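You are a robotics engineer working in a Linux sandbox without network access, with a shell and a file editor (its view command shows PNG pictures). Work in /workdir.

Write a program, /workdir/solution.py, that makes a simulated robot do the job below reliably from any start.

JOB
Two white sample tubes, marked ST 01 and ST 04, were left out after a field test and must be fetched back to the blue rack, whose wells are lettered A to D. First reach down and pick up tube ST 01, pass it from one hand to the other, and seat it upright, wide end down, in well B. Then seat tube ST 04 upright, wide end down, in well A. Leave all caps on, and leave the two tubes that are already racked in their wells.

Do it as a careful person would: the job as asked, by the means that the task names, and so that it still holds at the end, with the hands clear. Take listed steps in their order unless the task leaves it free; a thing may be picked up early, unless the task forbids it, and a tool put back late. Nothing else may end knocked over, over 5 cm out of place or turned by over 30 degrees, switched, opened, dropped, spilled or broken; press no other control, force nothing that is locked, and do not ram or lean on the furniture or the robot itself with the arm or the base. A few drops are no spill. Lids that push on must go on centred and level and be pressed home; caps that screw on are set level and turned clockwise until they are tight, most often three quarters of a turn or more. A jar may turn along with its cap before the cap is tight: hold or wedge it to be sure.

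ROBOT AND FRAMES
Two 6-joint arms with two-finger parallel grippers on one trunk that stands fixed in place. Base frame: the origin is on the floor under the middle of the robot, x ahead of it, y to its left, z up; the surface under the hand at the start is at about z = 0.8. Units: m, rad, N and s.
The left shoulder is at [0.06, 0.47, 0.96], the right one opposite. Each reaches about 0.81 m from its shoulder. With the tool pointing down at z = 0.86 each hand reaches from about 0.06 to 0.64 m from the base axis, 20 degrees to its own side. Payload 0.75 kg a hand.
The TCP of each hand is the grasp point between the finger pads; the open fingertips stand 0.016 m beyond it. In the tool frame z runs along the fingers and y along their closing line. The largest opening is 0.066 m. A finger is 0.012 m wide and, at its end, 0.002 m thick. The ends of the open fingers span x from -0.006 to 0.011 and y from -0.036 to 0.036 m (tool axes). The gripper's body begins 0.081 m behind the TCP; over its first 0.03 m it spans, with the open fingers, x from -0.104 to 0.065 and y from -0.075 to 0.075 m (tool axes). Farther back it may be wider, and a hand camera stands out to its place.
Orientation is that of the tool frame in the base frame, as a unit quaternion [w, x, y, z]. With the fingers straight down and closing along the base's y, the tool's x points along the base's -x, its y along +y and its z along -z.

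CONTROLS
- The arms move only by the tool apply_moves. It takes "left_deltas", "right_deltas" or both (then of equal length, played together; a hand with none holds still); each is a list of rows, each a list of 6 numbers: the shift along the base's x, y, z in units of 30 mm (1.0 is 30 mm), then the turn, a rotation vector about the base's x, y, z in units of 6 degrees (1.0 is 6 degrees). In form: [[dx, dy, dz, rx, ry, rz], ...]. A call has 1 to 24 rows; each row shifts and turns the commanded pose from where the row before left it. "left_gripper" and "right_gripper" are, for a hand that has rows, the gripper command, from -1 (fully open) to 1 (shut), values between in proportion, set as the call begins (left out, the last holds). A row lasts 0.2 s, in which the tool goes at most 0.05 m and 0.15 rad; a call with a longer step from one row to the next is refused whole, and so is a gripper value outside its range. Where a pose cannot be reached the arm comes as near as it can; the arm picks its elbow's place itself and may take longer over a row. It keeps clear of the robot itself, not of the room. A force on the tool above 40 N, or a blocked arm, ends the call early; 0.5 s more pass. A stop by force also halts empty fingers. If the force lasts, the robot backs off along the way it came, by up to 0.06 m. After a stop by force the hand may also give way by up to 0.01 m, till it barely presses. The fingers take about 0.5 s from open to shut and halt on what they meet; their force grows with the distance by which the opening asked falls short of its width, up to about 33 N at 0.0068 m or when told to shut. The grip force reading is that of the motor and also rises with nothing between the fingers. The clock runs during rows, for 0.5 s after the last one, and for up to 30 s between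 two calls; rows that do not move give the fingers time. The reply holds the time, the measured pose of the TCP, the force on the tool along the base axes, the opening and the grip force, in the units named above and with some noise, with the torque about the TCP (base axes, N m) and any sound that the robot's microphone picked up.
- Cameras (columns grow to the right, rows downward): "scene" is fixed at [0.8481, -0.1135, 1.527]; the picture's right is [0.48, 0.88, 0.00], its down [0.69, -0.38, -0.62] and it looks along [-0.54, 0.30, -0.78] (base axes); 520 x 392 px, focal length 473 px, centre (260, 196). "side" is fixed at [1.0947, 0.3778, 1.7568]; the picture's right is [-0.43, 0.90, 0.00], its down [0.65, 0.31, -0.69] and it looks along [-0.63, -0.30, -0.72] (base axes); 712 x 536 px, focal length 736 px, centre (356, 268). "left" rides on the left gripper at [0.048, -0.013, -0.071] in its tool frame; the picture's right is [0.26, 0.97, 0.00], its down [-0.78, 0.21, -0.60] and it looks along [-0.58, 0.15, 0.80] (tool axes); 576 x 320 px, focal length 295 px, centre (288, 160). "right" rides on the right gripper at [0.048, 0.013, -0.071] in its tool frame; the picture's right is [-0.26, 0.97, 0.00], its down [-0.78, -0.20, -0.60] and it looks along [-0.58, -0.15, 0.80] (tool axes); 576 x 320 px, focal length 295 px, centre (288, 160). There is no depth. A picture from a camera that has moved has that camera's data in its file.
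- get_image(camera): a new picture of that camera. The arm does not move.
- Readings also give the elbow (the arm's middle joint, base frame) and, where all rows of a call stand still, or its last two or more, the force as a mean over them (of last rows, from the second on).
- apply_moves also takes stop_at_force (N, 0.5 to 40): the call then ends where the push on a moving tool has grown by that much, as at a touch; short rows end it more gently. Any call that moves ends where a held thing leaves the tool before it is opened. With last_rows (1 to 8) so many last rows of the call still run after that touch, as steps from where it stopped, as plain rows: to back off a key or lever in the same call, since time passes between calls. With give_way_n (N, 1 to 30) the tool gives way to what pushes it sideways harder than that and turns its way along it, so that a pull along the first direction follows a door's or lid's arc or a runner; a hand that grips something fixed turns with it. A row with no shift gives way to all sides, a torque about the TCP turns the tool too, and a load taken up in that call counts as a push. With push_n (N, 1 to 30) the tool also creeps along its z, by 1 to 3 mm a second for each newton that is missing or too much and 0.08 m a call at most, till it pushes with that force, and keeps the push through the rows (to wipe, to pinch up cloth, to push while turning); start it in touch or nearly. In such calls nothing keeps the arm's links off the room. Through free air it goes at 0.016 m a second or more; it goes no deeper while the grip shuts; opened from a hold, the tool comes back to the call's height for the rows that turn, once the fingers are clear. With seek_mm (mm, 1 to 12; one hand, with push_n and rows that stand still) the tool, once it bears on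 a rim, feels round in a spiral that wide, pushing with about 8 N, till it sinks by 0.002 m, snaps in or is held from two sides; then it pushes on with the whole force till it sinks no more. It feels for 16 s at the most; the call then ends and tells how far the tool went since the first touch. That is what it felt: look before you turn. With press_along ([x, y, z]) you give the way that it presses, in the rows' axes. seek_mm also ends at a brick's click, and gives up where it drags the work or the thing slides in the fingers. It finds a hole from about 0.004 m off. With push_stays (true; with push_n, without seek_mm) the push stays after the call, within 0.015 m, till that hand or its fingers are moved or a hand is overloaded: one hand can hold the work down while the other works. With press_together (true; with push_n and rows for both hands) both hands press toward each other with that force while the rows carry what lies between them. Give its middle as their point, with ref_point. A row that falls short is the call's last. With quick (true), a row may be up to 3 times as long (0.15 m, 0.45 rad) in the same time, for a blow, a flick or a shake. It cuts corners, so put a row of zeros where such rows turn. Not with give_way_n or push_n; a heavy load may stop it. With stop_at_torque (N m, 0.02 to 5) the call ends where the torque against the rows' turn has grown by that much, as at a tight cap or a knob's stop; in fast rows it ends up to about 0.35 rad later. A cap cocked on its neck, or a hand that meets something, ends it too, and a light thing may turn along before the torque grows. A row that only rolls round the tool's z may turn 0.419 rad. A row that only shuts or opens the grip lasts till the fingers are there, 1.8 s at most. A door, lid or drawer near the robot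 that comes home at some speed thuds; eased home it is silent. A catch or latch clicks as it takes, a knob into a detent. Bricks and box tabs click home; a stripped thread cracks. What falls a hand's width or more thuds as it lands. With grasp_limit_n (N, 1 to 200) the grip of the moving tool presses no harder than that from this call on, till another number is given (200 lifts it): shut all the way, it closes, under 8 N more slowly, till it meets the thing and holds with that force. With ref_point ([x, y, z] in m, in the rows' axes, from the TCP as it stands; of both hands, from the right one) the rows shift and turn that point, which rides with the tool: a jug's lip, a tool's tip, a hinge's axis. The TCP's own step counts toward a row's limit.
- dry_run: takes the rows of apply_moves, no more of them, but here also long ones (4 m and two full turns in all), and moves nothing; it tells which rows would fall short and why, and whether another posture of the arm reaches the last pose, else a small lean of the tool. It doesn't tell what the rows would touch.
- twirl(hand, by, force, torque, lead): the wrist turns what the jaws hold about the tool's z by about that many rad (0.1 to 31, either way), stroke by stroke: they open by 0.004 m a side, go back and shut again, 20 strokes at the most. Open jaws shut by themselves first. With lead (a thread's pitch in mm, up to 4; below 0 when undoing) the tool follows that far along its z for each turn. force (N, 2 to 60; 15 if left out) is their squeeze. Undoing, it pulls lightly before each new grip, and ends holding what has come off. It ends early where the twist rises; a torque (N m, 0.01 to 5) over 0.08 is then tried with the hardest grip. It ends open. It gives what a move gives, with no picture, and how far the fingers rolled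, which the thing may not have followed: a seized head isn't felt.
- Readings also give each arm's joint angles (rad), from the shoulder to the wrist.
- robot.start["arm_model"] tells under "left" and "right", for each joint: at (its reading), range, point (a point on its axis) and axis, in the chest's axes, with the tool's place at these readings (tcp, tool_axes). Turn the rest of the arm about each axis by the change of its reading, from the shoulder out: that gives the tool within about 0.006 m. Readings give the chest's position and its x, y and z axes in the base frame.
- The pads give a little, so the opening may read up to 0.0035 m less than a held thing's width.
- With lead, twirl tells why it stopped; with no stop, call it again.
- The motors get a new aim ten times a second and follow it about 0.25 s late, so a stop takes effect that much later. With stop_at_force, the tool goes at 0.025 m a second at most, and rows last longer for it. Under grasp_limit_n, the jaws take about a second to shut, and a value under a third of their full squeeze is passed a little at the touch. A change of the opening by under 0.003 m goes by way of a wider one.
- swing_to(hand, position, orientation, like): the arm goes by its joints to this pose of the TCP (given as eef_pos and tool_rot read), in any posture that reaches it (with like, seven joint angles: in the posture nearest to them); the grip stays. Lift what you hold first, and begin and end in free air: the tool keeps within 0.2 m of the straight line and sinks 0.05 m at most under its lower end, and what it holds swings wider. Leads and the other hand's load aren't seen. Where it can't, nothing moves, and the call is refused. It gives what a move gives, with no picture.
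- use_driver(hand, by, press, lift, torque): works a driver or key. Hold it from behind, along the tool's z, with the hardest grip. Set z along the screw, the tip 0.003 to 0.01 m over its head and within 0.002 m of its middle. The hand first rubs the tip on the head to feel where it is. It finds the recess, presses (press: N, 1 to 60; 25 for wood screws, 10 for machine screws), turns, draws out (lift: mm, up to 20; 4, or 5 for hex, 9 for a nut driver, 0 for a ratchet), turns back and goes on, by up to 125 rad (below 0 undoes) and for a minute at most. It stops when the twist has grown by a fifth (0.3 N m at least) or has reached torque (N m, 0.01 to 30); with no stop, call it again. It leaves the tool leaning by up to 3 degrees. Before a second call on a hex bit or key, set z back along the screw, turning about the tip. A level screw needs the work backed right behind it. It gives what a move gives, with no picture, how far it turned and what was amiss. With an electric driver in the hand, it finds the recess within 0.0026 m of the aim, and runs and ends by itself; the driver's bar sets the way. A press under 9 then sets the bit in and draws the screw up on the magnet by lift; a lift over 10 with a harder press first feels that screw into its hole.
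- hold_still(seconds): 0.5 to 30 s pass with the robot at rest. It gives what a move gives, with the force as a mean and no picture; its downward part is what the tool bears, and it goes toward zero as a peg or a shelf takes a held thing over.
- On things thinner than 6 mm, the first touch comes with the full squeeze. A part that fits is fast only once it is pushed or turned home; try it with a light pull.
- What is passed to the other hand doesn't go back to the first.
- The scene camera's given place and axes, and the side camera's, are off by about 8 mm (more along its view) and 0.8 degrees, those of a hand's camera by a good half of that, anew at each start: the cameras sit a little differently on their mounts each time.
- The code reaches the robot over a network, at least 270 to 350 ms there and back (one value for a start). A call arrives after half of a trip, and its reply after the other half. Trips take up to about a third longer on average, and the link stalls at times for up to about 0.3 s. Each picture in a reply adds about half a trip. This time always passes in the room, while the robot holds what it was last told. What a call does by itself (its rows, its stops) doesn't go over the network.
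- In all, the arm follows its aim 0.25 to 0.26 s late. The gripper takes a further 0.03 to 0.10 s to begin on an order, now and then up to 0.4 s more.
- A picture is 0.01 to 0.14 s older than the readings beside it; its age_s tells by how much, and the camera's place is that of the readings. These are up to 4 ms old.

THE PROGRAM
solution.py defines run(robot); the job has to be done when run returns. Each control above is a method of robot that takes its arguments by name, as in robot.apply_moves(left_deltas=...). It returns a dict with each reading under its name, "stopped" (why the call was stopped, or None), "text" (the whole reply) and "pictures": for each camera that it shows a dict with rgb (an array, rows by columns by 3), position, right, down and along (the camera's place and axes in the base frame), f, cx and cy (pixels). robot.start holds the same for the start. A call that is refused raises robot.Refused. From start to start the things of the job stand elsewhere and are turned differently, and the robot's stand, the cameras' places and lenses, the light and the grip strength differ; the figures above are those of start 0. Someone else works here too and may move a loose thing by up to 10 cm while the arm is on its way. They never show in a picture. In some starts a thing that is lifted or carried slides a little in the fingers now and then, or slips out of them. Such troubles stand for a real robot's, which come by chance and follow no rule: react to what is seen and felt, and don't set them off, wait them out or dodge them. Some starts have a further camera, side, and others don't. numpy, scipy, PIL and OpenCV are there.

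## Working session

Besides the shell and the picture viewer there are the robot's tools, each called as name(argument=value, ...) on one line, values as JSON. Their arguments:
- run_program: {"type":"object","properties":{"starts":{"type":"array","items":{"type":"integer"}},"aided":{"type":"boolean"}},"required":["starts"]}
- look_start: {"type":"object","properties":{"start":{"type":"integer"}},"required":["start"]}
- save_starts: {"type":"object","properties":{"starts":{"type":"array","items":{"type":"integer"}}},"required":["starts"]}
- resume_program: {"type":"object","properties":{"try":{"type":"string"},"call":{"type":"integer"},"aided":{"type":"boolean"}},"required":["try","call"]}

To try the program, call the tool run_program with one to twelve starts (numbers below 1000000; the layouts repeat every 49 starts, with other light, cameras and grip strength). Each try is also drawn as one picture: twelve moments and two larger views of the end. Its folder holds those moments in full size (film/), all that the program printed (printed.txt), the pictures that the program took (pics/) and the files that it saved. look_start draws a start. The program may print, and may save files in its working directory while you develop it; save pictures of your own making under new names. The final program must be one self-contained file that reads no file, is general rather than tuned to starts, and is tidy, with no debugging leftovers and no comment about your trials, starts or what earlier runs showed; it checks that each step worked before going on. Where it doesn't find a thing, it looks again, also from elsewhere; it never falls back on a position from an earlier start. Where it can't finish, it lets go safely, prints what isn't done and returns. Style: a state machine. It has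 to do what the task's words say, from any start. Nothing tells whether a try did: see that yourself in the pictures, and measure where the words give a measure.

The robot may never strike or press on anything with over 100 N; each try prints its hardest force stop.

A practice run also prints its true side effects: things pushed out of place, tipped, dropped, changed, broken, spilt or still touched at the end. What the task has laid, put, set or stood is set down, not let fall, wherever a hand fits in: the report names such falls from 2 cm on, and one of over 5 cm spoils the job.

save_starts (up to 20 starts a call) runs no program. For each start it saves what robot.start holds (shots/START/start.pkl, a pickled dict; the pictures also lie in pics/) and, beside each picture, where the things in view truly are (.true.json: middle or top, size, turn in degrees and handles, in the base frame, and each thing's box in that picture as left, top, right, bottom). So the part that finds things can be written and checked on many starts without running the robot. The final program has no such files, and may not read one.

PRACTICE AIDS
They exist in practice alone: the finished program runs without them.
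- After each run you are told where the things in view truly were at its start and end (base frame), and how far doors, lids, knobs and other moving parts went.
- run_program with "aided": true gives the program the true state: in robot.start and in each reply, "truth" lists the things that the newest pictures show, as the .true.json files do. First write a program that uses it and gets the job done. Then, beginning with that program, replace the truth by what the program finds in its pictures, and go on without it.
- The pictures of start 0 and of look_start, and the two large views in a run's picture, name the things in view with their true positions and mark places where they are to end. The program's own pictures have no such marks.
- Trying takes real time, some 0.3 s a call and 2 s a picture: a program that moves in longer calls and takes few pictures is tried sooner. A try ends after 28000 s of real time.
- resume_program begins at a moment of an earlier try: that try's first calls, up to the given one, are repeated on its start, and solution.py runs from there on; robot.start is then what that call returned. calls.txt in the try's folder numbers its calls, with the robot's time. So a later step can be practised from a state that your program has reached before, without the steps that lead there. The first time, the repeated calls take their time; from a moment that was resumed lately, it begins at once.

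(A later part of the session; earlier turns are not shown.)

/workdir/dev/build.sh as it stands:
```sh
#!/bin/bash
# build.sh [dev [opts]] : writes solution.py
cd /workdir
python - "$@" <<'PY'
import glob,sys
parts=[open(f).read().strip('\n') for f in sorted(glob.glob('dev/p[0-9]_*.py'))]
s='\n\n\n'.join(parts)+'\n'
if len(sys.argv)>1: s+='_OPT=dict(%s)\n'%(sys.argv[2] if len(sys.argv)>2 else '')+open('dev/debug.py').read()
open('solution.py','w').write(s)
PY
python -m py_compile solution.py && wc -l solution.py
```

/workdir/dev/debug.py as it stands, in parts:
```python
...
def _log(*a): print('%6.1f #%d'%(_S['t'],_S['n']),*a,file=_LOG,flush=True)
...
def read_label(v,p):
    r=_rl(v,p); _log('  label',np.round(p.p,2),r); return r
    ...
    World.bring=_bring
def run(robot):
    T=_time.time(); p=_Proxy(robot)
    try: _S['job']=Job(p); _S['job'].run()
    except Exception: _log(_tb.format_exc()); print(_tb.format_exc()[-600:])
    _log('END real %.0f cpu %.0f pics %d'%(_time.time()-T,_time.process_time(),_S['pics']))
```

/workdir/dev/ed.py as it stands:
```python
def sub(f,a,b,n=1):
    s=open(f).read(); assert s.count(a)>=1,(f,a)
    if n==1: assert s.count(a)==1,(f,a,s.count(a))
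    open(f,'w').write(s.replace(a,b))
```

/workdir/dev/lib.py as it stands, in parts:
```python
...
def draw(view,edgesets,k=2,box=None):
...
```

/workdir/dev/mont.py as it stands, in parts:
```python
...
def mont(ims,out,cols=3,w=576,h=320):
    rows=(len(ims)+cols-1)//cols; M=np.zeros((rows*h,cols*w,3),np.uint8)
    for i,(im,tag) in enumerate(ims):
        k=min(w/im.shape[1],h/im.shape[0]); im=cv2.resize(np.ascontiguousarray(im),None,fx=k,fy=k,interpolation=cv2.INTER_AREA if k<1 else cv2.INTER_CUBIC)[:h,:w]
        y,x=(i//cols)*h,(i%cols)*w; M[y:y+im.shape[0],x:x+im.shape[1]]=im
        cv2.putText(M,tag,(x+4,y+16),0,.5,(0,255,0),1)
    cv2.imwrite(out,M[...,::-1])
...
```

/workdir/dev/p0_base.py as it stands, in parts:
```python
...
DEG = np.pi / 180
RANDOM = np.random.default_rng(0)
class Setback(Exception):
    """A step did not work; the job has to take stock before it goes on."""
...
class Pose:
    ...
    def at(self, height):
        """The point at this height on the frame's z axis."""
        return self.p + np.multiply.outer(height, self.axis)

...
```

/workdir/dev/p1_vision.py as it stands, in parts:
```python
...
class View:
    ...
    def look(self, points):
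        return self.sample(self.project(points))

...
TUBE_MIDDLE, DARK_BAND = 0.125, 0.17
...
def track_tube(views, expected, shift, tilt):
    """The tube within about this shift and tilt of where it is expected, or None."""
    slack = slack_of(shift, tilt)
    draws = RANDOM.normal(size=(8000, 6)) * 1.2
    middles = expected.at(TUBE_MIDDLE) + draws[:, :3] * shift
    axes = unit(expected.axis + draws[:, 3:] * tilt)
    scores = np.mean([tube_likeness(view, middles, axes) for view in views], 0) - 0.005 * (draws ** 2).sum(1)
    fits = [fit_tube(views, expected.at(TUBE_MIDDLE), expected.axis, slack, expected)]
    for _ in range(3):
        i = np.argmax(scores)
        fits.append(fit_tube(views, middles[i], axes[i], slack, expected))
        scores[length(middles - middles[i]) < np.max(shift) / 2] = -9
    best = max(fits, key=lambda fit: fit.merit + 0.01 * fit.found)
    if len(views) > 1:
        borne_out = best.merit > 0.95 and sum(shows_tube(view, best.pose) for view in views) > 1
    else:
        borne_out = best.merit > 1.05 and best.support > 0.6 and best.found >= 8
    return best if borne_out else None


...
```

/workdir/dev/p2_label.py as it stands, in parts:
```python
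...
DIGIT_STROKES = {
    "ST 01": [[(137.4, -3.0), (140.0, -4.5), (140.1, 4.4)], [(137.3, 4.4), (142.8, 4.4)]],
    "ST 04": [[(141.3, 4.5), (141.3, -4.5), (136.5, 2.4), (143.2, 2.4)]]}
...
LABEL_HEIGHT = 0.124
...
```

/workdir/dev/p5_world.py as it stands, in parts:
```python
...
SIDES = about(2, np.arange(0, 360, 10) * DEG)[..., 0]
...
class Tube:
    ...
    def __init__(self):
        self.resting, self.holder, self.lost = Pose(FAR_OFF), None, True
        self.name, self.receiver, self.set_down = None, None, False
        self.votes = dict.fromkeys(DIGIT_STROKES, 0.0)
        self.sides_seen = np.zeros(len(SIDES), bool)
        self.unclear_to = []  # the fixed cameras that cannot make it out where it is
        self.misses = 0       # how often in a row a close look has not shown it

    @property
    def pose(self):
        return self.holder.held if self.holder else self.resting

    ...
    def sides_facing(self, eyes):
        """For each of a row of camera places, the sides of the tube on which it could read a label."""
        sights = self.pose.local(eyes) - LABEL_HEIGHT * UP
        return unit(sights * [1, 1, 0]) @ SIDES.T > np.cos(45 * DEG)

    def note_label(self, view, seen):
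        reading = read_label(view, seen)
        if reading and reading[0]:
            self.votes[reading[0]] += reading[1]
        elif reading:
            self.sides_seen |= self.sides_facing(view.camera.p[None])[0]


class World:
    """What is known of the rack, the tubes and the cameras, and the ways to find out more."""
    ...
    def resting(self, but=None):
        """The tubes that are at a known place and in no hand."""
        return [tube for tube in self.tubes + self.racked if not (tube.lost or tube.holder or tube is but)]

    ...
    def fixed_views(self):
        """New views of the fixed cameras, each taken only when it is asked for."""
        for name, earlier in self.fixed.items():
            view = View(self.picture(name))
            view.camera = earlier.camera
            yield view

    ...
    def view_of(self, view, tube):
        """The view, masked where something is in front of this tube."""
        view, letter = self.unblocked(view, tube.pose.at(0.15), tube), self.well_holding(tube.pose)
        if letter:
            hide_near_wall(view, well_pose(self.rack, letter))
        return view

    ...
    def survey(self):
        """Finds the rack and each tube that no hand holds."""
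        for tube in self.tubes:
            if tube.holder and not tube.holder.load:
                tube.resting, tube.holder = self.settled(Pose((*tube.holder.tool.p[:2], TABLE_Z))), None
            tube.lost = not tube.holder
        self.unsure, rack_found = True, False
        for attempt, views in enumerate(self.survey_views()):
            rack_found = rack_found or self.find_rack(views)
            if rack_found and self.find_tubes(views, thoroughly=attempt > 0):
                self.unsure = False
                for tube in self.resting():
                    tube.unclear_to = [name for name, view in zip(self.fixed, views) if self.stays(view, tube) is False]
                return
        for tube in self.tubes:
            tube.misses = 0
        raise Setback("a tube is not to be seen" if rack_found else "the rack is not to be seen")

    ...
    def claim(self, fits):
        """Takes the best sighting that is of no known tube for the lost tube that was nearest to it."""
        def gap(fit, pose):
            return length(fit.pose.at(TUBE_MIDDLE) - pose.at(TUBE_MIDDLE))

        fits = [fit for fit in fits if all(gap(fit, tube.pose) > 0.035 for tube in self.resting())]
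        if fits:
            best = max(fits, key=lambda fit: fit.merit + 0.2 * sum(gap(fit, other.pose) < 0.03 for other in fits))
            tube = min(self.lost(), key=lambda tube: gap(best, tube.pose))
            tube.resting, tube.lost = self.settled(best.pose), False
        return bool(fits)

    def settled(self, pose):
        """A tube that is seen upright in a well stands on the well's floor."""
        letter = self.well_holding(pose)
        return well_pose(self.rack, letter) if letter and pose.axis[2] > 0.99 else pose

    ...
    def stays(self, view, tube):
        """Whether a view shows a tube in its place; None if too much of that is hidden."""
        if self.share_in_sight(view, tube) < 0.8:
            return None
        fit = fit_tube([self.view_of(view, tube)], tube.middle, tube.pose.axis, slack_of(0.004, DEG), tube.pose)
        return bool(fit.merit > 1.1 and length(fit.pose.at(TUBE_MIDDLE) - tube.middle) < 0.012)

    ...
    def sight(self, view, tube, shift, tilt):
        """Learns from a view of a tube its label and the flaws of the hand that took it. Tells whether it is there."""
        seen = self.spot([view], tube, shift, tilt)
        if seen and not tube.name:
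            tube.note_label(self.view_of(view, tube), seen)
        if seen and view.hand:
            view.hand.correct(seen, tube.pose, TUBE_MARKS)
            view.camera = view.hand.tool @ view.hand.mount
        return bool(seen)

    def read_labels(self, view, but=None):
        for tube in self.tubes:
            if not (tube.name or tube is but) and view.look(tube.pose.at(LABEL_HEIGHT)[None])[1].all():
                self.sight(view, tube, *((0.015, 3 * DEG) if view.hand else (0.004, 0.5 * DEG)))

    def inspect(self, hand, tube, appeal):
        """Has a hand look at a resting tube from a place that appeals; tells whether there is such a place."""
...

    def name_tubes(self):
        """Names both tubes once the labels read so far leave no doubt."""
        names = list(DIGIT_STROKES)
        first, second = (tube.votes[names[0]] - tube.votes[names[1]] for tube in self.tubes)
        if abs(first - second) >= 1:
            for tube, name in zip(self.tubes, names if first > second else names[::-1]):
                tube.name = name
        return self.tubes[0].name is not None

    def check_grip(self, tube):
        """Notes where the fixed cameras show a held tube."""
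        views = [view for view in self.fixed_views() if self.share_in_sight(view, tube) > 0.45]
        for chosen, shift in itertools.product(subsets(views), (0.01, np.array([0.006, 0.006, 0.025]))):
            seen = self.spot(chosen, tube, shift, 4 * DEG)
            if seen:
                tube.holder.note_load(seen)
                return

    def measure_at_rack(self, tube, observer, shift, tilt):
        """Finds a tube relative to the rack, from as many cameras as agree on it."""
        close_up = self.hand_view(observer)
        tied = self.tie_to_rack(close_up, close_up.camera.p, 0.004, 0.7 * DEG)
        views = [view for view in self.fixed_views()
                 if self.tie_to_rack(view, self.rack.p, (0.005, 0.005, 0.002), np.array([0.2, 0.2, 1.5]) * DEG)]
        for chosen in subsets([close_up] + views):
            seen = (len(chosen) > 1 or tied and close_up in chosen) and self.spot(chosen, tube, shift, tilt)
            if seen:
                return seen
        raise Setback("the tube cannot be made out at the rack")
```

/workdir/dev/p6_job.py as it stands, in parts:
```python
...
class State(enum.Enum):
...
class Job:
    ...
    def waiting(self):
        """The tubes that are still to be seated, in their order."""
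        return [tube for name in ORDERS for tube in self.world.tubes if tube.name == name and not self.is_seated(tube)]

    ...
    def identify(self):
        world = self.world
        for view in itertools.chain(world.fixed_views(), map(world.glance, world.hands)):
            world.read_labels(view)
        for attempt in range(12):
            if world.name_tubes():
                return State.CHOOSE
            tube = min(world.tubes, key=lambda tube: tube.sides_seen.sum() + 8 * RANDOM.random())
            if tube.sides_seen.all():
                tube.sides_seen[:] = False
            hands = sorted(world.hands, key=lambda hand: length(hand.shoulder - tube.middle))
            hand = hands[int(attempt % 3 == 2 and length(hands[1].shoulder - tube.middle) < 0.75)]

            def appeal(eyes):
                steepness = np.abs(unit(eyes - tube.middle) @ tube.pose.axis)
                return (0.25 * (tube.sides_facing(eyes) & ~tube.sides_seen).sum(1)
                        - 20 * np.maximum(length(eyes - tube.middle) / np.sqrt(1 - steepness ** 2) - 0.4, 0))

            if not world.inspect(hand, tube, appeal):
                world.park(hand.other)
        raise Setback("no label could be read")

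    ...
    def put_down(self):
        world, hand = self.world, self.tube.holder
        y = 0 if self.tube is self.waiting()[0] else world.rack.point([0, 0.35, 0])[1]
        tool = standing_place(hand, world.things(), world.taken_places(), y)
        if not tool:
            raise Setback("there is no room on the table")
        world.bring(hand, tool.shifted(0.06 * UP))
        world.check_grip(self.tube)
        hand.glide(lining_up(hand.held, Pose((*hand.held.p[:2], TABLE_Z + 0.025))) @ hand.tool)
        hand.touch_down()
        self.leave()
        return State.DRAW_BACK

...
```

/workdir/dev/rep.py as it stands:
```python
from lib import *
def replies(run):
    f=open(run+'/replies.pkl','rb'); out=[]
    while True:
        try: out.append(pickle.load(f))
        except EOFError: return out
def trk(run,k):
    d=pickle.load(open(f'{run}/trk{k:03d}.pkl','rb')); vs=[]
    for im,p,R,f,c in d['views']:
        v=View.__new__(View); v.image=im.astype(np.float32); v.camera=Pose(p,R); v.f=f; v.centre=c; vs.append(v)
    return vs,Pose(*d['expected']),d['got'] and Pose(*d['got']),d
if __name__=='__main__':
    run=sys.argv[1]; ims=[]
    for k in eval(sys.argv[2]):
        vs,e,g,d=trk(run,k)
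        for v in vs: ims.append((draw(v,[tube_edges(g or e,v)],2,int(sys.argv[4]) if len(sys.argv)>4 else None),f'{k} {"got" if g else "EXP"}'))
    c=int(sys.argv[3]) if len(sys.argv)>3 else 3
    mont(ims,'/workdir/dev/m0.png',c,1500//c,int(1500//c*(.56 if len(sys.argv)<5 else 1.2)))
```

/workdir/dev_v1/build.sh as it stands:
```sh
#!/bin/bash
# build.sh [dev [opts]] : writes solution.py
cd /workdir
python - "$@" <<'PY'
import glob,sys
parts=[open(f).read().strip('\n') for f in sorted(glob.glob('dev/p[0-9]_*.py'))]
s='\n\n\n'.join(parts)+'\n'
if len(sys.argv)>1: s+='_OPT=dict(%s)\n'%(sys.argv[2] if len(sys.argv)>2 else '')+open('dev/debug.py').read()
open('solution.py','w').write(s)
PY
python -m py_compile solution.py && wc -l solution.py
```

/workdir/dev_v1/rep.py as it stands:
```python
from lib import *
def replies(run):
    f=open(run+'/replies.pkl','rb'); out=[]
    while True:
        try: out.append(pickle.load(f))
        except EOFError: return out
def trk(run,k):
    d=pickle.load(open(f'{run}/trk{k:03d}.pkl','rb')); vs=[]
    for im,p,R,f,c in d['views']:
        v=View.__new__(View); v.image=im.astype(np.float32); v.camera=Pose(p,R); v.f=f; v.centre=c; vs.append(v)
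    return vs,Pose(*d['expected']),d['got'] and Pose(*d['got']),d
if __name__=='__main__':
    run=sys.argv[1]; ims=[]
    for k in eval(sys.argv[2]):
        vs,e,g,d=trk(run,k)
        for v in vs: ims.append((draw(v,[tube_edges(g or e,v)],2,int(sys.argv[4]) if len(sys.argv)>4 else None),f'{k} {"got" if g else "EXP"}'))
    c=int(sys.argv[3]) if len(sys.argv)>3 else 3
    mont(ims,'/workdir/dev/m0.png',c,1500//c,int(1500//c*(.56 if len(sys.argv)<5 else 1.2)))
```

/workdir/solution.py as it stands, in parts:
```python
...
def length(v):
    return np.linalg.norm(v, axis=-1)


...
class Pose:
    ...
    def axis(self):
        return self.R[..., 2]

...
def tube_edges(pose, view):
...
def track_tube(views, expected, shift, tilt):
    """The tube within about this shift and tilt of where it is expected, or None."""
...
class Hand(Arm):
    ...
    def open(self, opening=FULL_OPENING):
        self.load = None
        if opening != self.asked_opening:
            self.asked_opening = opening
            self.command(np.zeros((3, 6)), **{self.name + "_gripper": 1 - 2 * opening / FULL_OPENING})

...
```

```bash
cd /workdir/dev; python - <<'E'
from ed import sub
sub('p5_world.py','''        self.name, self.receiver, self.set_down = None, None, False
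        self.votes = dict.fromkeys(DIGIT_STROKES, 0.0)
        self.sides_seen = np.zeros(len(SIDES), bool)
        self.unclear_to = []  # the fixed cameras that cannot make it out where it is
        self.misses = 0       # how often in a row a close look has not shown it
''','''        self.set_down = False  # whether it was let go on a well's floor
        self.strayed = False   # whether the present survey has found it in a new place
        self.unclear_to = []   # the fixed cameras that cannot make it out where it is
        self.misses = 0        # how often in a row a close look has not shown it
        self.forget_name()

    def forget_name(self):
        self.name, self.receiver = None, None
        self.votes = dict.fromkeys(DIGIT_STROKES, 0.0)
        self.sides_seen = np.zeros(len(SIDES), bool)
''')
sub('p5_world.py','''
    def note_label(self, view, seen):
        reading = read_label(view, seen)
        if reading and reading[0]:
            self.votes[reading[0]] += reading[1]
        elif reading:
            self.sides_seen |= self.sides_facing(view.camera.p[None])[0]
''','')
sub('p5_world.py','''                self.unsure = False
                for tube in self.resting():
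                    tube.unclear_to = [name for name, view in zip(self.fixed, views) if self.stays(view, tube) is False]
                return
''','''                if all(tube.strayed for tube in self.tubes):
                    self.forget_names()
                for tube in self.resting():
                    tube.strayed = False
                    tube.unclear_to = [name for name, view in zip(self.fixed, views) if self.stays(view, tube) is False]
                self.unsure = False
                return
''')
sub('p5_world.py','''            tube.resting, tube.lost = self.settled(best.pose), False
''','''            tube.strayed |= gap(best, tube.pose) > 0.03
            tube.resting, tube.lost = self.settled(best.pose), False
''')
sub('p5_world.py','''        if seen and not tube.name:
            tube.note_label(self.view_of(view, tube), seen)
''','''        if seen:
            self.note_label(view, tube, seen)
''')
sub('p5_world.py','''    def read_labels(self, view, but=None):
        for tube in self.tubes:
            if not (tube.name or tube is but) and view.look(tube.pose.at(LABEL_HEIGHT)[None])[1].all():
                self.sight(view, tube, *((0.015, 3 * DEG) if view.hand else (0.004, 0.5 * DEG)))

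''','')
sub('p5_world.py','''    def name_tubes(self):
        """Names both tubes once the labels read so far leave no doubt."""
        names = list(DIGIT_STROKES)
        first, second = (tube.votes[names[0]] - tube.votes[names[1]] for tube in self.tubes)
        if abs(first - second) >= 1:
            for tube, name in zip(self.tubes, names if first > second else names[::-1]):
                tube.name = name
        return self.tubes[0].name is not None

''','')
sub('p5_world.py','''            if seen:
                return seen
        raise Setback("the tube cannot be made out at the rack")''','''            if seen:
                self.note_label(close_up, tube, seen)
                return seen
        raise Setback("the tube cannot be made out at the rack")

    # Telling the tubes apart.

    def note_label(self, view, tube, seen):
        """Notes what a view shows of a tube's label. A label that belies its name voids both names."""
        reading = read_label(self.view_of(view, tube), seen)
        if reading and reading[0]:
            name, sureness = reading
            if tube.name not in (None, name) and sureness > 0.5:
                self.forget_names()
                raise Setback(f"the tube is marked {name}")
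            tube.votes[name] += sureness
        elif reading:
            tube.sides_seen |= tube.sides_facing(view.camera.p[None])[0]

    def read_labels(self, view, but=None):
        for tube in self.resting(but):
            if tube in self.tubes and not tube.name and view.look(tube.pose.at(LABEL_HEIGHT)[None])[1].all():
                self.sight(view, tube, *((0.015, 3 * DEG) if view.hand else (0.004, 0.5 * DEG)))

    def name_tubes(self):
        """Names both tubes once the labels read so far leave no doubt."""
        names = list(DIGIT_STROKES)
        first, second = (tube.votes[names[0]] - tube.votes[names[1]] for tube in self.tubes)
        if abs(first - second) >= 1:
            for tube, name in zip(self.tubes, names if first > second else names[::-1]):
                tube.name = name
        return self.tubes[0].name is not None

    def forget_names(self):
        for tube in self.tubes:
            tube.forget_name()''')
sub('p6_job.py','''        world = self.world
        for view in itertools.chain(world.fixed_views(), map(world.glance, world.hands)):''','''        world, self.after_lift = self.world, State.PUT_DOWN
        for view in itertools.chain(world.fixed_views(), map(world.glance, world.hands)):''')
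sub('p6_job.py','''            tube = min(world.tubes, key=lambda tube: tube.sides_seen.sum() + 8 * RANDOM.random())
''','''            tube = min((tube for tube in world.tubes if not tube.holder),
                       key=lambda tube: tube.sides_seen.sum() + 8 * RANDOM.random())
''')
sub('p6_job.py','''y = 0 if self.tube is self.waiting()[0] else''','''y = 0 if self.tube in self.waiting()[:1] else''')
E
grep -n "is_seated" p6_job.py; grep -v "rack \|glided\|route\|arrived" ../runs/021_start4/log.txt | grep -B14 -A8 "does not square" | cut -c1-200
```

```text
63:        return [tube for name in ORDERS for tube in self.world.tubes if tube.name == name and not self.is_seated(tube)]
68:                 if not any(tube.name == name and self.is_seated(tube) for tube in tubes)]
88:    def is_seated(self, tube):
319:        if not self.is_seated(tube):
 256.5 #148 == CHOOSE left ST 04
 256.5 #148 == REACH left ST 04
 281.2 #157   error left [0.5, 9.2, -3.1] [0.8, 0.5, 2.8] misfit [-0.7, -0.1, -0.6]
 293.6 #164 == GRASP left ST 04
 293.6 #166   error left [1.7, 9.0, 5.6] [2.7, 1.4, -0.1] misfit [-2.1, -0.6, -0.6]
 298.8 #169   error left [2.8, 9.5, 5.3] [2.7, 1.4, -0.1] misfit [-1.1, -0.3, -0.9]
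 304.6 #173   error left [4.6, 9.4, 4.1] [2.3, 2.1, 0.1] misfit [0.4, 0.1, -1.1]
 309.0 #175   closed left 0.0147
 309.0 #175 == LIFT left ST 04
 311.5 #177   truth new [([0.29, 0.188, 0.941], 1)]
 311.5 #177   error left [4.1, 8.4, 3.3] [3.2, 1.8, -0.1] misfit [0.2, 0.8, -0.1]
 311.5 #177   grip left h 123.8 off [3.0, 0.3] pitch 21.6 roll -0.1 0.0147
 311.5 #177 == HOVER left ST 04
 319.8 #180   truth new [([0.536, 0.014, 1.104], 1)]
 319.8 #180 !! SETBACK what is seen does not square with the left arm's readings
 319.8 #180 == DRAW_BACK left ST 04
 322.2 #181 == SURVEY left ST 04
 322.2 #182   truth new [([0.537, 0.014, 1.111], 1)]
 322.2 #182   stock [ 0.538 -0.11   0.8  ] [('ST 01', [0.538, -0.077, 0.808], [0.0, 0.0, 1.0]), ('ST 04', [0.542, 0.03, 1.017], [-0.04, -0.13, 0.99])] []
 322.2 #182 == CHOOSE left ST 04
 322.2 #182 == HOVER left ST 04
 327.4 #184   truth new [([0.533, 0.014, 1.108], 7)]
 327.4 #184   error left [3.7, 3.5, 3.3] [-6.1, 2.9, 0.8] misfit [0.4, 0.1, -0.4]
```

```bash
cd /workdir; grep -B9 -A22 "does not square" runs/021_start4/log.txt | cut -c1-200
```

```text
 311.5 #177   track 40 F ('like 0.45 22/22', [-0.6, -1.5, -0.4], [-0.2, -0.8, -0.0])
 311.5 #177   error left [4.1, 8.4, 3.3] [3.2, 1.8, -0.1] misfit [0.2, 0.8, -0.1]
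 311.5 #177   grip left h 123.8 off [3.0, 0.3] pitch 21.6 roll -0.1 0.0147
 311.5 #177 == HOVER left ST 04
 311.5 #177   route left 3 cpu 0.1 q [30.6, 42.7, 32.5, 58.2, 65.0, -65.0] p [0.537 0.016 1.142]
 314.2 #178   arrived left miss [1.8, -0.9, 3.7] dq [-0.1, -0.1, -0.8, 0.4, 0.4, 0.2]
 319.8 #179   arrived left miss [-0.2, -0.9, 9.8] dq [0.1, -0.3, -0.8, 0.3, -0.4, 0.5]
 319.8 #180   truth new [([0.536, 0.014, 1.104], 1)]
 319.8 #180   track 41 F ('like 0.90 27/38', [-10.4, 4.2, -0.1], [13.3, -6.4, -2.2])
 319.8 #180 !! SETBACK what is seen does not square with the left arm's readings
 319.8 #180 == DRAW_BACK left ST 04
 319.8 #180   glided right lead [-0.2, -0.4, -0.4, 0.3, 0.1, -0.2] miss [0.0, 0.0, 0.0] [0.0, 0.0, 0.0]
 322.2 #181   glided left lead [0.1, -0.5, -0.9, 0.3, 0.0, 0.2] miss [-1.7, 0.6, 2.3] [0.2, -0.3, -0.9]
 322.2 #181 == SURVEY left ST 04
 322.2 #182   truth new [([0.537, 0.014, 1.111], 1)]
 322.2 #182   rack F (108, 124, [-0.0, 0.0, -0.0])
 322.2 #182   stock [ 0.538 -0.11   0.8  ] [('ST 01', [0.538, -0.077, 0.808], [0.0, 0.0, 1.0]), ('ST 04', [0.542, 0.03, 1.017], [-0.04, -0.13, 0.99])] []
 322.2 #182 == CHOOSE left ST 04
 322.2 #182 == HOVER left ST 04
 322.2 #182   route left 2 cpu 0.0 q [29.0, 40.5, 40.5, 68.5, 62.9, -71.7] p [0.537 0.016 1.146]
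 327.4 #183   arrived left miss [1.3, 1.5, 6.1] dq [-0.3, 0.0, -0.8, 0.5, 0.2, 0.4]
 327.4 #184   truth new [([0.533, 0.014, 1.108], 7)]
 327.4 #184   track 42 F ('like 0.69 34/38', [3.5, 3.2, 3.0], [2.8, 6.1, -0.3])
 327.4 #184   error left [3.7, 3.5, 3.3] [-6.1, 2.9, 0.8] misfit [0.4, 0.1, -0.4]
 327.4 #184   grip left h 127.8 off [3.0, 0.3] pitch 14.6 roll 0.0 0.0147
 327.4 #184   route left 2 cpu 0.0 q [31.2, 44.9, 57.6, 78.3, 55.9, -96.3] p [ 0.538 -0.002  1.011]
 331.3 #186   arrived left miss [-0.3, -0.8, 2.2] dq [0.1, 0.1, -0.2, 0.6, 0.2, 0.0]
 331.3 #187   truth new [([0.534, 0.002, 1.042], 6)]
 333.9 #188   arrived left miss [-0.4, -1.1, 2.7] dq [0.1, -0.4, 0.4, 0.5, -0.4, -0.3]
 333.9 #188 == OBSERVE left ST 04
 333.9 #188   route right 2 cpu 0.0 q [45.4, 11.0, 95.4, 12.8, 46.0, -10.1] p [ 0.391 -0.087  0.991]
 338.0 #189   arrived right miss [2.6, 3.7, 3.2] dq [0.1, 0.2, -0.6, 0.3, -0.4, -0.3]
```

```bash
cd /workdir/dev; ./build.sh >/dev/null; cat > t35.py <<'E'
from rep import *
import solution as S
vs,e,g,d=trk('/workdir/runs/021_start4',41); print(d['shift'],d['tilt']/DEG)
ft=S.fit_tube
def f2(*a,**k):
    f=ft(*a,**k); print('  like %.2f %d/%d merit %.2f'%(f.likeness,f.found,f.in_sight,f.merit),np.round((f.pose.at(.125)-e.at(.125))*1000,1),np.round((f.pose.axis-e.axis)/DEG,1)); return f
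S.fit_tube=f2
for i in range(4): S.track_tube(vs,e,d['shift'],d['tilt']); print()
ims=[(draw(vs[0],[tube_edges(p,vs[0])],2,70),t) for p,t in ((e,'exp'),(g,'got'))]+[(draw(vs[0],[tube_edges(e,vs[0])],0,70),'')]
mont(ims[:2],'m0.png',2,500,600)
E
python t35.py
```

```text
0.01 4.0
  like 0.57 36/38 merit 1.51 [ 1.  -1.6 -0.2] [-0.6 -0.2 -0. ]
  like 0.57 36/38 merit 1.51 [ 1.2 -1.7  0.1] [-0.5 -0.2 -0. ]
  like 0.57 36/38 merit 1.51 [ 1.1 -1.7  0. ] [-0.5 -0.2 -0. ]
  like 0.57 36/38 merit 1.51 [ 1.1 -1.7  0. ] [-0.5 -0.2 -0. ]

  like 0.57 36/38 merit 1.51 [ 1.2 -1.7  0.1] [-0.5 -0.2 -0. ]
  like 0.84 28/38 merit 1.57 [-7.4  3.3  6.8] [10.8 -7.5 -1.8]
  like 0.57 36/38 merit 1.51 [ 1.2 -1.7  0.1] [-0.5 -0.2 -0. ]
  like 0.57 36/38 merit 1.51 [ 1.2 -1.7  0.1] [-0.5 -0.2 -0. ]

  like 0.57 36/38 merit 1.51 [ 1.1 -1.6 -0. ] [-0.5 -0.2 -0. ]
  like 0.57 36/38 merit 1.51 [ 1.1 -1.7  0. ] [-0.5 -0.2 -0. ]
  like 0.57 36/38 merit 1.51 [ 1.2 -1.7  0.1] [-0.5 -0.2 -0. ]
  like 0.57 36/38 merit 1.51 [ 1.2 -1.7  0.2] [-0.5 -0.2 -0. ]

  like 0.57 36/38 merit 1.51 [ 1.1 -1.6 -0. ] [-0.6 -0.2 -0. ]
  like 0.85 22/38 merit 1.43 [-9.8  3.8  4.3] [12.  -5.8 -1.8]
  like 0.57 36/38 merit 1.51 [ 1.1 -1.7  0. ] [-0.5 -0.2 -0. ]
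  like 0.57 36/38 merit 1.51 [ 1.2 -1.7  0.1] [-0.5 -0.2 -0. ]
Traceback (most recent call last):
  File "/workdir/dev/t35.py", line 9, in <module>
    ims=[(draw(vs[0],[tube_edges(p,vs[0])],2,70),t) for p,t in ((e,'exp'),(g,'got'))]+[(draw(vs[0],[tube_edges(e,vs[0])],0,70),'')]
                                                                                        ~~~~^^^^^^^^^^^^^^^^^^^^^^^^^^^^^^^^^^
  File "/workdir/dev/lib.py", line 15, in draw
    im=cv2.resize(view.image[...,:3]*(.6+.4*view.image[...,3:]),None,fx=k,fy=k,interpolation=cv2.INTER_CUBIC).clip(0,255).astype(np.uint8).copy(); allp=[]
       ~~~~~~~~~~^^^^^^^^^^^^^^^^^^^^^^^^^^^^^^^^^^^^^^^^^^^^^^^^^^^^^^^^^^^^^^^^^^^^^^^^^^^^^^^^^^^^^^^^^^^^
cv2.error: OpenCV(4.12.0) /io/opencv/modules/imgproc/src/resize.cpp:4211: error: (-215:Assertion failed) inv_scale_x > 0 in function 'resize'
```

View /workdir/dev/m0.png

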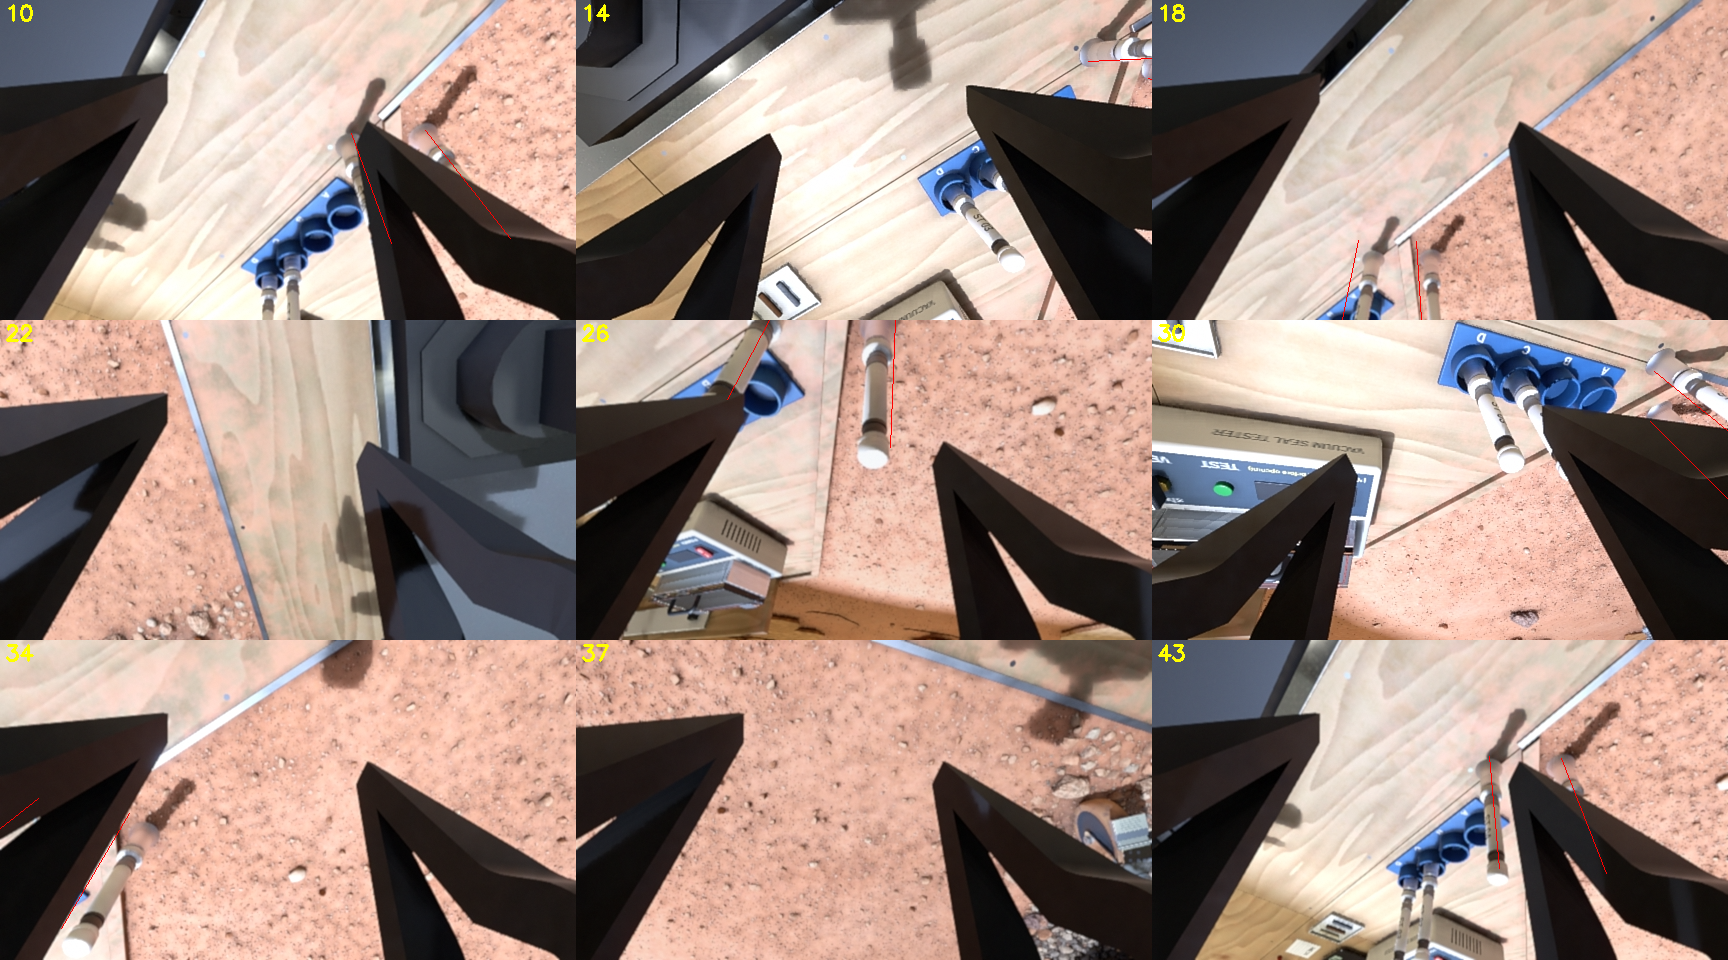

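```bash
cd /workdir/dev; cat > t36.py <<'E'
import os; os.environ['OMP_NUM_THREADS']='1'; os.environ['OPENBLAS_NUM_THREADS']='1'
from rep import *
import solution as S, glob
cv2.setNumThreads(1)
ft=S.fit_tube; F=[]
def f2(*a,**k):
    f=ft(*a,**k); F.append(f); return f
S.fit_tube=f2
files=sorted(glob.glob('/workdir/runs/01[3-9]_*/trk*.pkl')+glob.glob('/workdir/runs/021_*/trk*.pkl'))[int(sys.argv[1])::2]
out=[]
for fn in files:
    vs,e,g,d=trk(os.path.dirname(fn),int(fn[-7:-4])); F.clear(); r=S.track_tube(vs,e,d['shift'],d['tilt'])
    tr=[t for t in d['truth'] or [] if t['name']=='sample tube']
    t=min(tr,key=lambda t:length(np.array(t['centre'])-e.at(.095)),default=None)
    out.append(dict(fn=fn,n=len(vs),hand=vs[0].f<330,ok=r is not None,shift=d['shift'],tilt=d['tilt'],true=t and (t['tilt'],np.round((np.array(t['centre'])-e.at(.095))*1000)),
      fits=[(f.likeness,f.found,f.in_sight,f.pose.at(.125)-e.at(.125),f.pose.axis-e.axis,np.arccos(min(1,f.pose.axis[2]))/DEG) for f in F]))
pickle.dump(out,open(f'/tmp/sel{sys.argv[1]}.pkl','wb'))
E
(python t36.py 0 & python t36.py 1; wait); cat > t37.py <<'E'
import pickle,numpy as np
D=pickle.load(open('/tmp/sel0.pkl','rb'))+pickle.load(open('/tmp/sel1.pkl','rb')); DEG=np.pi/180
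print(len(D))
def chi(d,f): return ((f[3]/d['shift'])**2).sum()+((f[4]/d['tilt'])**2).sum()
old=lambda d,f: f[0]+f[1]/max(f[2],1)+.01*f[1]
new=lambda d,f: f[0]+f[1]/max(f[2],1)+.01*f[1]-.02*chi(d,f)
S=lambda f:'%.2f %d/%d %s %s t%.0f'%(f[0],f[1],f[2],np.round(f[3]*1000).tolist(),np.round(f[4][:2]/DEG).tolist(),f[5])
for d in sorted(D,key=lambda d:d['fn']):
    a=max(d['fits'],key=lambda f:old(d,f)); b=max(d['fits'],key=lambda f:new(d,f))
    if d['ok'] and (np.linalg.norm(a[3]-b[3])>.003 or np.linalg.norm(a[4]-b[4])>2*DEG):
        print(d['fn'][14:-4],d['n'],'H' if d['hand'] else 'F','|',S(a),'|',S(b),'|',d['true'] and d['true'][0])
E
python t37.py
```

```text
1301
013_start27/trk026 1 H | 0.78 19/22 [-0.0, 0.0, 2.0] [2.0, -2.0] t3 | 0.76 18/22 [-1.0, 1.0, 2.0] [-0.0, -0.0] t0 | 0
013_start29/trk014 1 H | 0.51 14/17 [2.0, -3.0, -2.0] [1.0, -3.0] t4 | 0.52 15/19 [1.0, -1.0, 1.0] [0.0, -1.0] t2 | 1
015_start46/trk005 1 H | 0.81 28/33 [7.0, 10.0, -22.0] [0.0, -6.0] t6 | 0.79 27/33 [2.0, 16.0, -9.0] [-1.0, -4.0] t4 | 0
017_start999999/trk038 1 H | 0.78 16/22 [1.0, 0.0, 4.0] [1.0, -1.0] t1 | 0.62 18/21 [-0.0, 1.0, -0.0] [0.0, -0.0] t0 | 0
017_start999999/trk040 1 F | 0.67 29/38 [7.0, 9.0, -4.0] [-1.0, -9.0] t9 | 0.62 29/38 [6.0, 0.0, 2.0] [1.0, -1.0] t1 | 1
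018_start47/trk045 1 H | 0.42 13/17 [1.0, -1.0, 2.0] [2.0, -1.0] t1 | 0.42 13/17 [0.0, -1.0, 0.0] [-0.0, 0.0] t2 | 0
019_start1/trk017 1 H | 0.87 21/25 [8.0, 1.0, 8.0] [2.0, -8.0] t1 | 0.89 18/25 [8.0, -1.0, 8.0] [0.0, -1.0] t6 | 8
019_start10/trk032 1 H | 0.73 15/21 [2.0, -2.0, 5.0] [-0.0, 0.0] t0 | 0.61 17/21 [2.0, -2.0, 1.0] [-0.0, 0.0] t0 | 0
019_start10/trk038 1 H | 0.27 13/16 [1.0, -1.0, 2.0] [1.0, -1.0] t1 | 0.27 12/15 [0.0, -0.0, 0.0] [-1.0, -0.0] t1 | 0
019_start8/trk005 1 H | 0.47 27/30 [-2.0, 2.0, 9.0] [-6.0, 3.0] t7 | 0.38 27/28 [-3.0, 2.0, 12.0] [-3.0, 3.0] t4 | 0
021_start9/trk008 1 H | 0.42 10/14 [-38.0, -7.0, 2.0] [0.0, -0.0] t0 | 0.36 11/16 [15.0, -6.0, -7.0] [2.0, 3.0] t4 | 0
```

```bash
cd /workdir/dev; python - <<'E'
from ed import sub
sub('p1_vision.py','''    best = max(fits, key=lambda fit: fit.merit + 0.01 * fit.found)
''','''
    def surprise(pose):
        return (length((pose.at(TUBE_MIDDLE) - expected.at(TUBE_MIDDLE)) / shift) ** 2
                + length((pose.axis - expected.axis) / tilt) ** 2)

    best = max(fits, key=lambda fit: fit.merit + 0.01 * fit.found - 0.02 * surprise(fit.pose))
''')
sub('debug.py','''def run(robot):
''','''if _OPT.get('swap'):
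    _nt=World.name_tubes
    def _name(self):
        r=_nt(self)
        if r and not _S.get('swapped'):
            _S['swapped']=1; a,b=self.tubes; a.name,b.name=b.name,a.name; _log('TEST SWAP')
        return r
    World.name_tubes=_name
if _OPT.get('swap',0)>1:
    _nl=World.note_label
    def _note(self,view,tube,seen):
        if _S.get('swapped')==1 and not tube.set_down: return
        if _S.get('swapped')==1:
            _S['swapped']=2; self.forget_names(); raise Setback('TEST the tube is marked otherwise')
        _nl(self,view,tube,seen)
    World.note_label=_note
def run(robot):
''')
E
./build.sh dev "swap=2"; python fake.py 'range(3)' | tail -4; grep -n "Tube()\|\.name" fake.py | head
```

```text
2155 solution.py
0  16s rows 617 w26 dq 0.10 fs0 near 39 20 l h157 p22 q3 -5 q4 -23 c121 z0.96 | r h91 p22 q3 -98 q4 -61 c22 z0.94 | S q3 -83 q4 56 c23 st0.51 obs az107 el36 d0.39 | l h127 p22 q3 6 q4 -25 c98 z0.93 | S q3 78 q4 47 c38 st0.55 obs az-143 el47 d0.33 
1  13s rows 628 w30 dq 0.10 fs0 near 47 20 l h157 p22 q3 -7 q4 -14 c98 z0.96 | r h91 p22 q3 -93 q4 -43 c22 z1.04 | S q3 -83 q4 56 c23 st0.51 obs az103 el40 d0.33 | l h126 p29 q3 2 q4 -19 c111 z0.93 | S q3 66 q4 42 c37 st0.55 obs az-158 el45 d0.30 
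2  14s rows 650 w38 dq 0.11 fs0 near 37 19 l h157 p15 q3 -29 q4 -30 c67 z0.96 | r h90 p29 q3 71 q4 61 c18 z0.97 | S q3 -73 q4 54 c22 st0.51 obs az98 el29 d0.39 | l h127 p22 q3 2 q4 -22 c96 z0.93 | S q3 78 q4 47 c38 st0.55 obs az-157 el42 d0.28 
31:    for t,(p,_),nm in zip(w.tubes,loose,ORDERS): t.resting=Pose(p); t.name=nm; t.lost=False
47:            if h.name+'_deltas' in kw:
49:                    k=int(bool(w.well_holding(t.pose))); near[k]=min(near[k],h.clearance(np.linspace(q0[h.name],f.q[h.name],6),placed(t.pose,TUBE_SPHERES)).min())
55:        r=g(); h=j.hand; s=squared(h.load.inverse()); out.append('%s h%.0f p%.0f q3 %.0f q4 %.0f c%.0f z%.2f'%(h.name[0],s.p[2]*1000,np.arcsin(-s.R[2,2])/DEG,*(h.joints[3:5]/DEG),1000*h.gaps(h.joints[None],w.obstacles(h,j.tube),None,False).min(),h.tool.p[2])); return r
```

run_program(starts=[11,12], aided=true)

```text
start 11: the program ran to its end; ended at 571 s after 391 calls; force stops 0; side effects: none; picture: runs/022_start11/film.png
truly, at the start (base frame, m): sample tube middle [0.496, 0.265, 0.895], turned -71.0 degrees; rack well B top [0.534, -0.132, 0.808], turned -90.0 degrees; sample tube middle [0.29, 0.082, 0.895], turned -61.0 degrees; rack well A top [0.534, -0.066, 0.808], turned -90.0 degrees; tube cap middle [0.29, 0.082, 0.986], turned -61.0 degrees; tube cap middle [0.496, 0.265, 0.986], turned -71.0 degrees; tube cap middle [0.534, -0.198, 0.995], turned -80.0 degrees; tube cap middle [0.534, -0.264, 0.995], turned -105.0 degrees; sample tube middle [0.534, -0.198, 0.903], turned -80.0 degrees; crust crumb middle [0.505, 0.159, 0.804], turned -71.0 degrees; crust crumb middle [0.519, 0.187, 0.804], turned -37.0 degrees; sample tube middle [0.534, -0.264, 0.903], turned -105.0 degrees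; blue tube rack middle [0.53, -0.165, 0.819], turned -90.0 degrees; crust crumb middle [0.555, 0.147, 0.803], turned 88.0 degrees; crust crumb middle [0.564, 0.162, 0.803], turned 82.0 degrees; crust crumb middle [0.584, 0.198, 0.804], turned 28.0 degrees
truly, at the end (base frame, m): sample tube middle [0.534, -0.132, 0.903], turned 121.0 degrees; rack well B top [0.534, -0.132, 0.808], turned -90.0 degrees; sample tube middle [0.535, -0.066, 0.903], turned -6.0 degrees; rack well A top [0.534, -0.066, 0.808], turned -90.0 degrees; tube cap middle [0.534, -0.264, 0.995], turned -105.0 degrees; tube cap middle [0.534, -0.198, 0.995], turned -80.0 degrees; sample tube middle [0.534, -0.264, 0.903], turned -105.0 degrees; tube cap middle [0.534, -0.132, 0.995], turned 121.0 degrees; sample tube middle [0.534, -0.198, 0.903], turned -80.0 degrees; tube cap middle [0.535, -0.066, 0.995], turned -6.0 degrees; crust crumb middle [0.519, 0.187, 0.804], turned -37.0 degrees; grey rock core middle [0.545, -0.601, 0.809], turned -90.0 degrees; blue tube rack middle [0.53, -0.165, 0.819], turned -90.0 degrees; crust crumb middle [0.505, 0.159, 0.804], turned -71.0 degrees; tester power switch middle [0.736, -0.403, 0.891], turned to -0.0 degrees (shut 0.0, open 18.0); crust crumb middle [0.584, 0.198, 0.804], turned 28.0 degrees
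truly, parts that move: tester power switch turns from 0 (shut) to 18 (open) degrees: -0 at the start, -0 to -0 on the way, -0 at the end
Could not release the tube: TEST the tube is marked otherwise
Both tubes are seated in their wells.

start 12: the program ran to its end; ended at 794 s after 509 calls; force stops 0; side effects: none; picture: runs/022_start12/film.png
truly, at the start (base frame, m): sample tube middle [0.641, 0.208, 0.895], turned 103.0 degrees; rack well B top [0.534, -0.082, 0.808], turned -90.0 degrees; sample tube middle [0.441, 0.118, 0.895], turned 2.0 degrees; rack well A top [0.534, -0.016, 0.808], turned -90.0 degrees; tube cap middle [0.534, -0.148, 0.995], turned -80.0 degrees; tube cap middle [0.534, -0.214, 0.995], turned -105.0 degrees; sample tube middle [0.534, -0.148, 0.903], turned -80.0 degrees; tube cap middle [0.441, 0.118, 0.986], turned 2.0 degrees; sample tube middle [0.534, -0.214, 0.903], turned -105.0 degrees; blue tube rack middle [0.53, -0.115, 0.819], turned -90.0 degrees; gravel stone middle [0.487, 0.776, 0.805], turned 44.0 degrees; pebble middle [0.496, 0.813, 0.804], turned -47.0 degrees; gravel stone middle [0.497, 0.789, 0.803], turned -33.0 degrees; gravel stone middle [0.493, 0.839, 0.805], turned -20.0 degrees; gravel stone middle [0.486, 0.866, 0.804], turned 48.0 degrees; pebble middle [0.517, 0.793, 0.804], turned -64.0 degrees
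truly, at the end (base frame, m): sample tube middle [0.534, -0.081, 0.903], turned -52.0 degrees; rack well B top [0.534, -0.082, 0.808], turned -90.0 degrees; sample tube middle [0.533, -0.015, 0.903], turned 0.0 degrees; rack well A top [0.534, -0.016, 0.808], turned -90.0 degrees; tube cap middle [0.534, -0.214, 0.995], turned -105.0 degrees; tube cap middle [0.534, -0.148, 0.995], turned -80.0 degrees; sample tube middle [0.534, -0.214, 0.903], turned -105.0 degrees; tube cap middle [0.534, -0.081, 0.995], turned -52.0 degrees; crust crumb middle [0.557, 0.365, 0.804], turned -38.0 degrees; sample tube middle [0.534, -0.148, 0.903], turned -80.0 degrees; crust crumb middle [0.554, 0.321, 0.804], turned 0.0 degrees; crust crumb middle [0.519, 0.237, 0.804], turned -37.0 degrees; grey rock core middle [0.545, -0.551, 0.809], turned -90.0 degrees; crust crumb middle [0.501, 0.597, 0.804], turned -1.0 degrees; brown rock core middle [0.545, -0.591, 0.809], turned -90.0 degrees; crust crumb middle [0.566, 0.543, 0.804], turned -83.0 degrees
truly, parts that move: tester power switch turns from 0 (shut) to 18 (open) degrees: -0 at the start, -0 to -0 on the way, -0 at the end; tester lid turns from 0 (shut) to 100 (open) degrees: -0 at the start, -0 to -0 on the way, -0 at the end
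Could not release the tube: TEST the tube is marked otherwise
Could not read the labels: no label could be read
Could not read the labels: no label could be read
Both tubes are seated in their wells.
```

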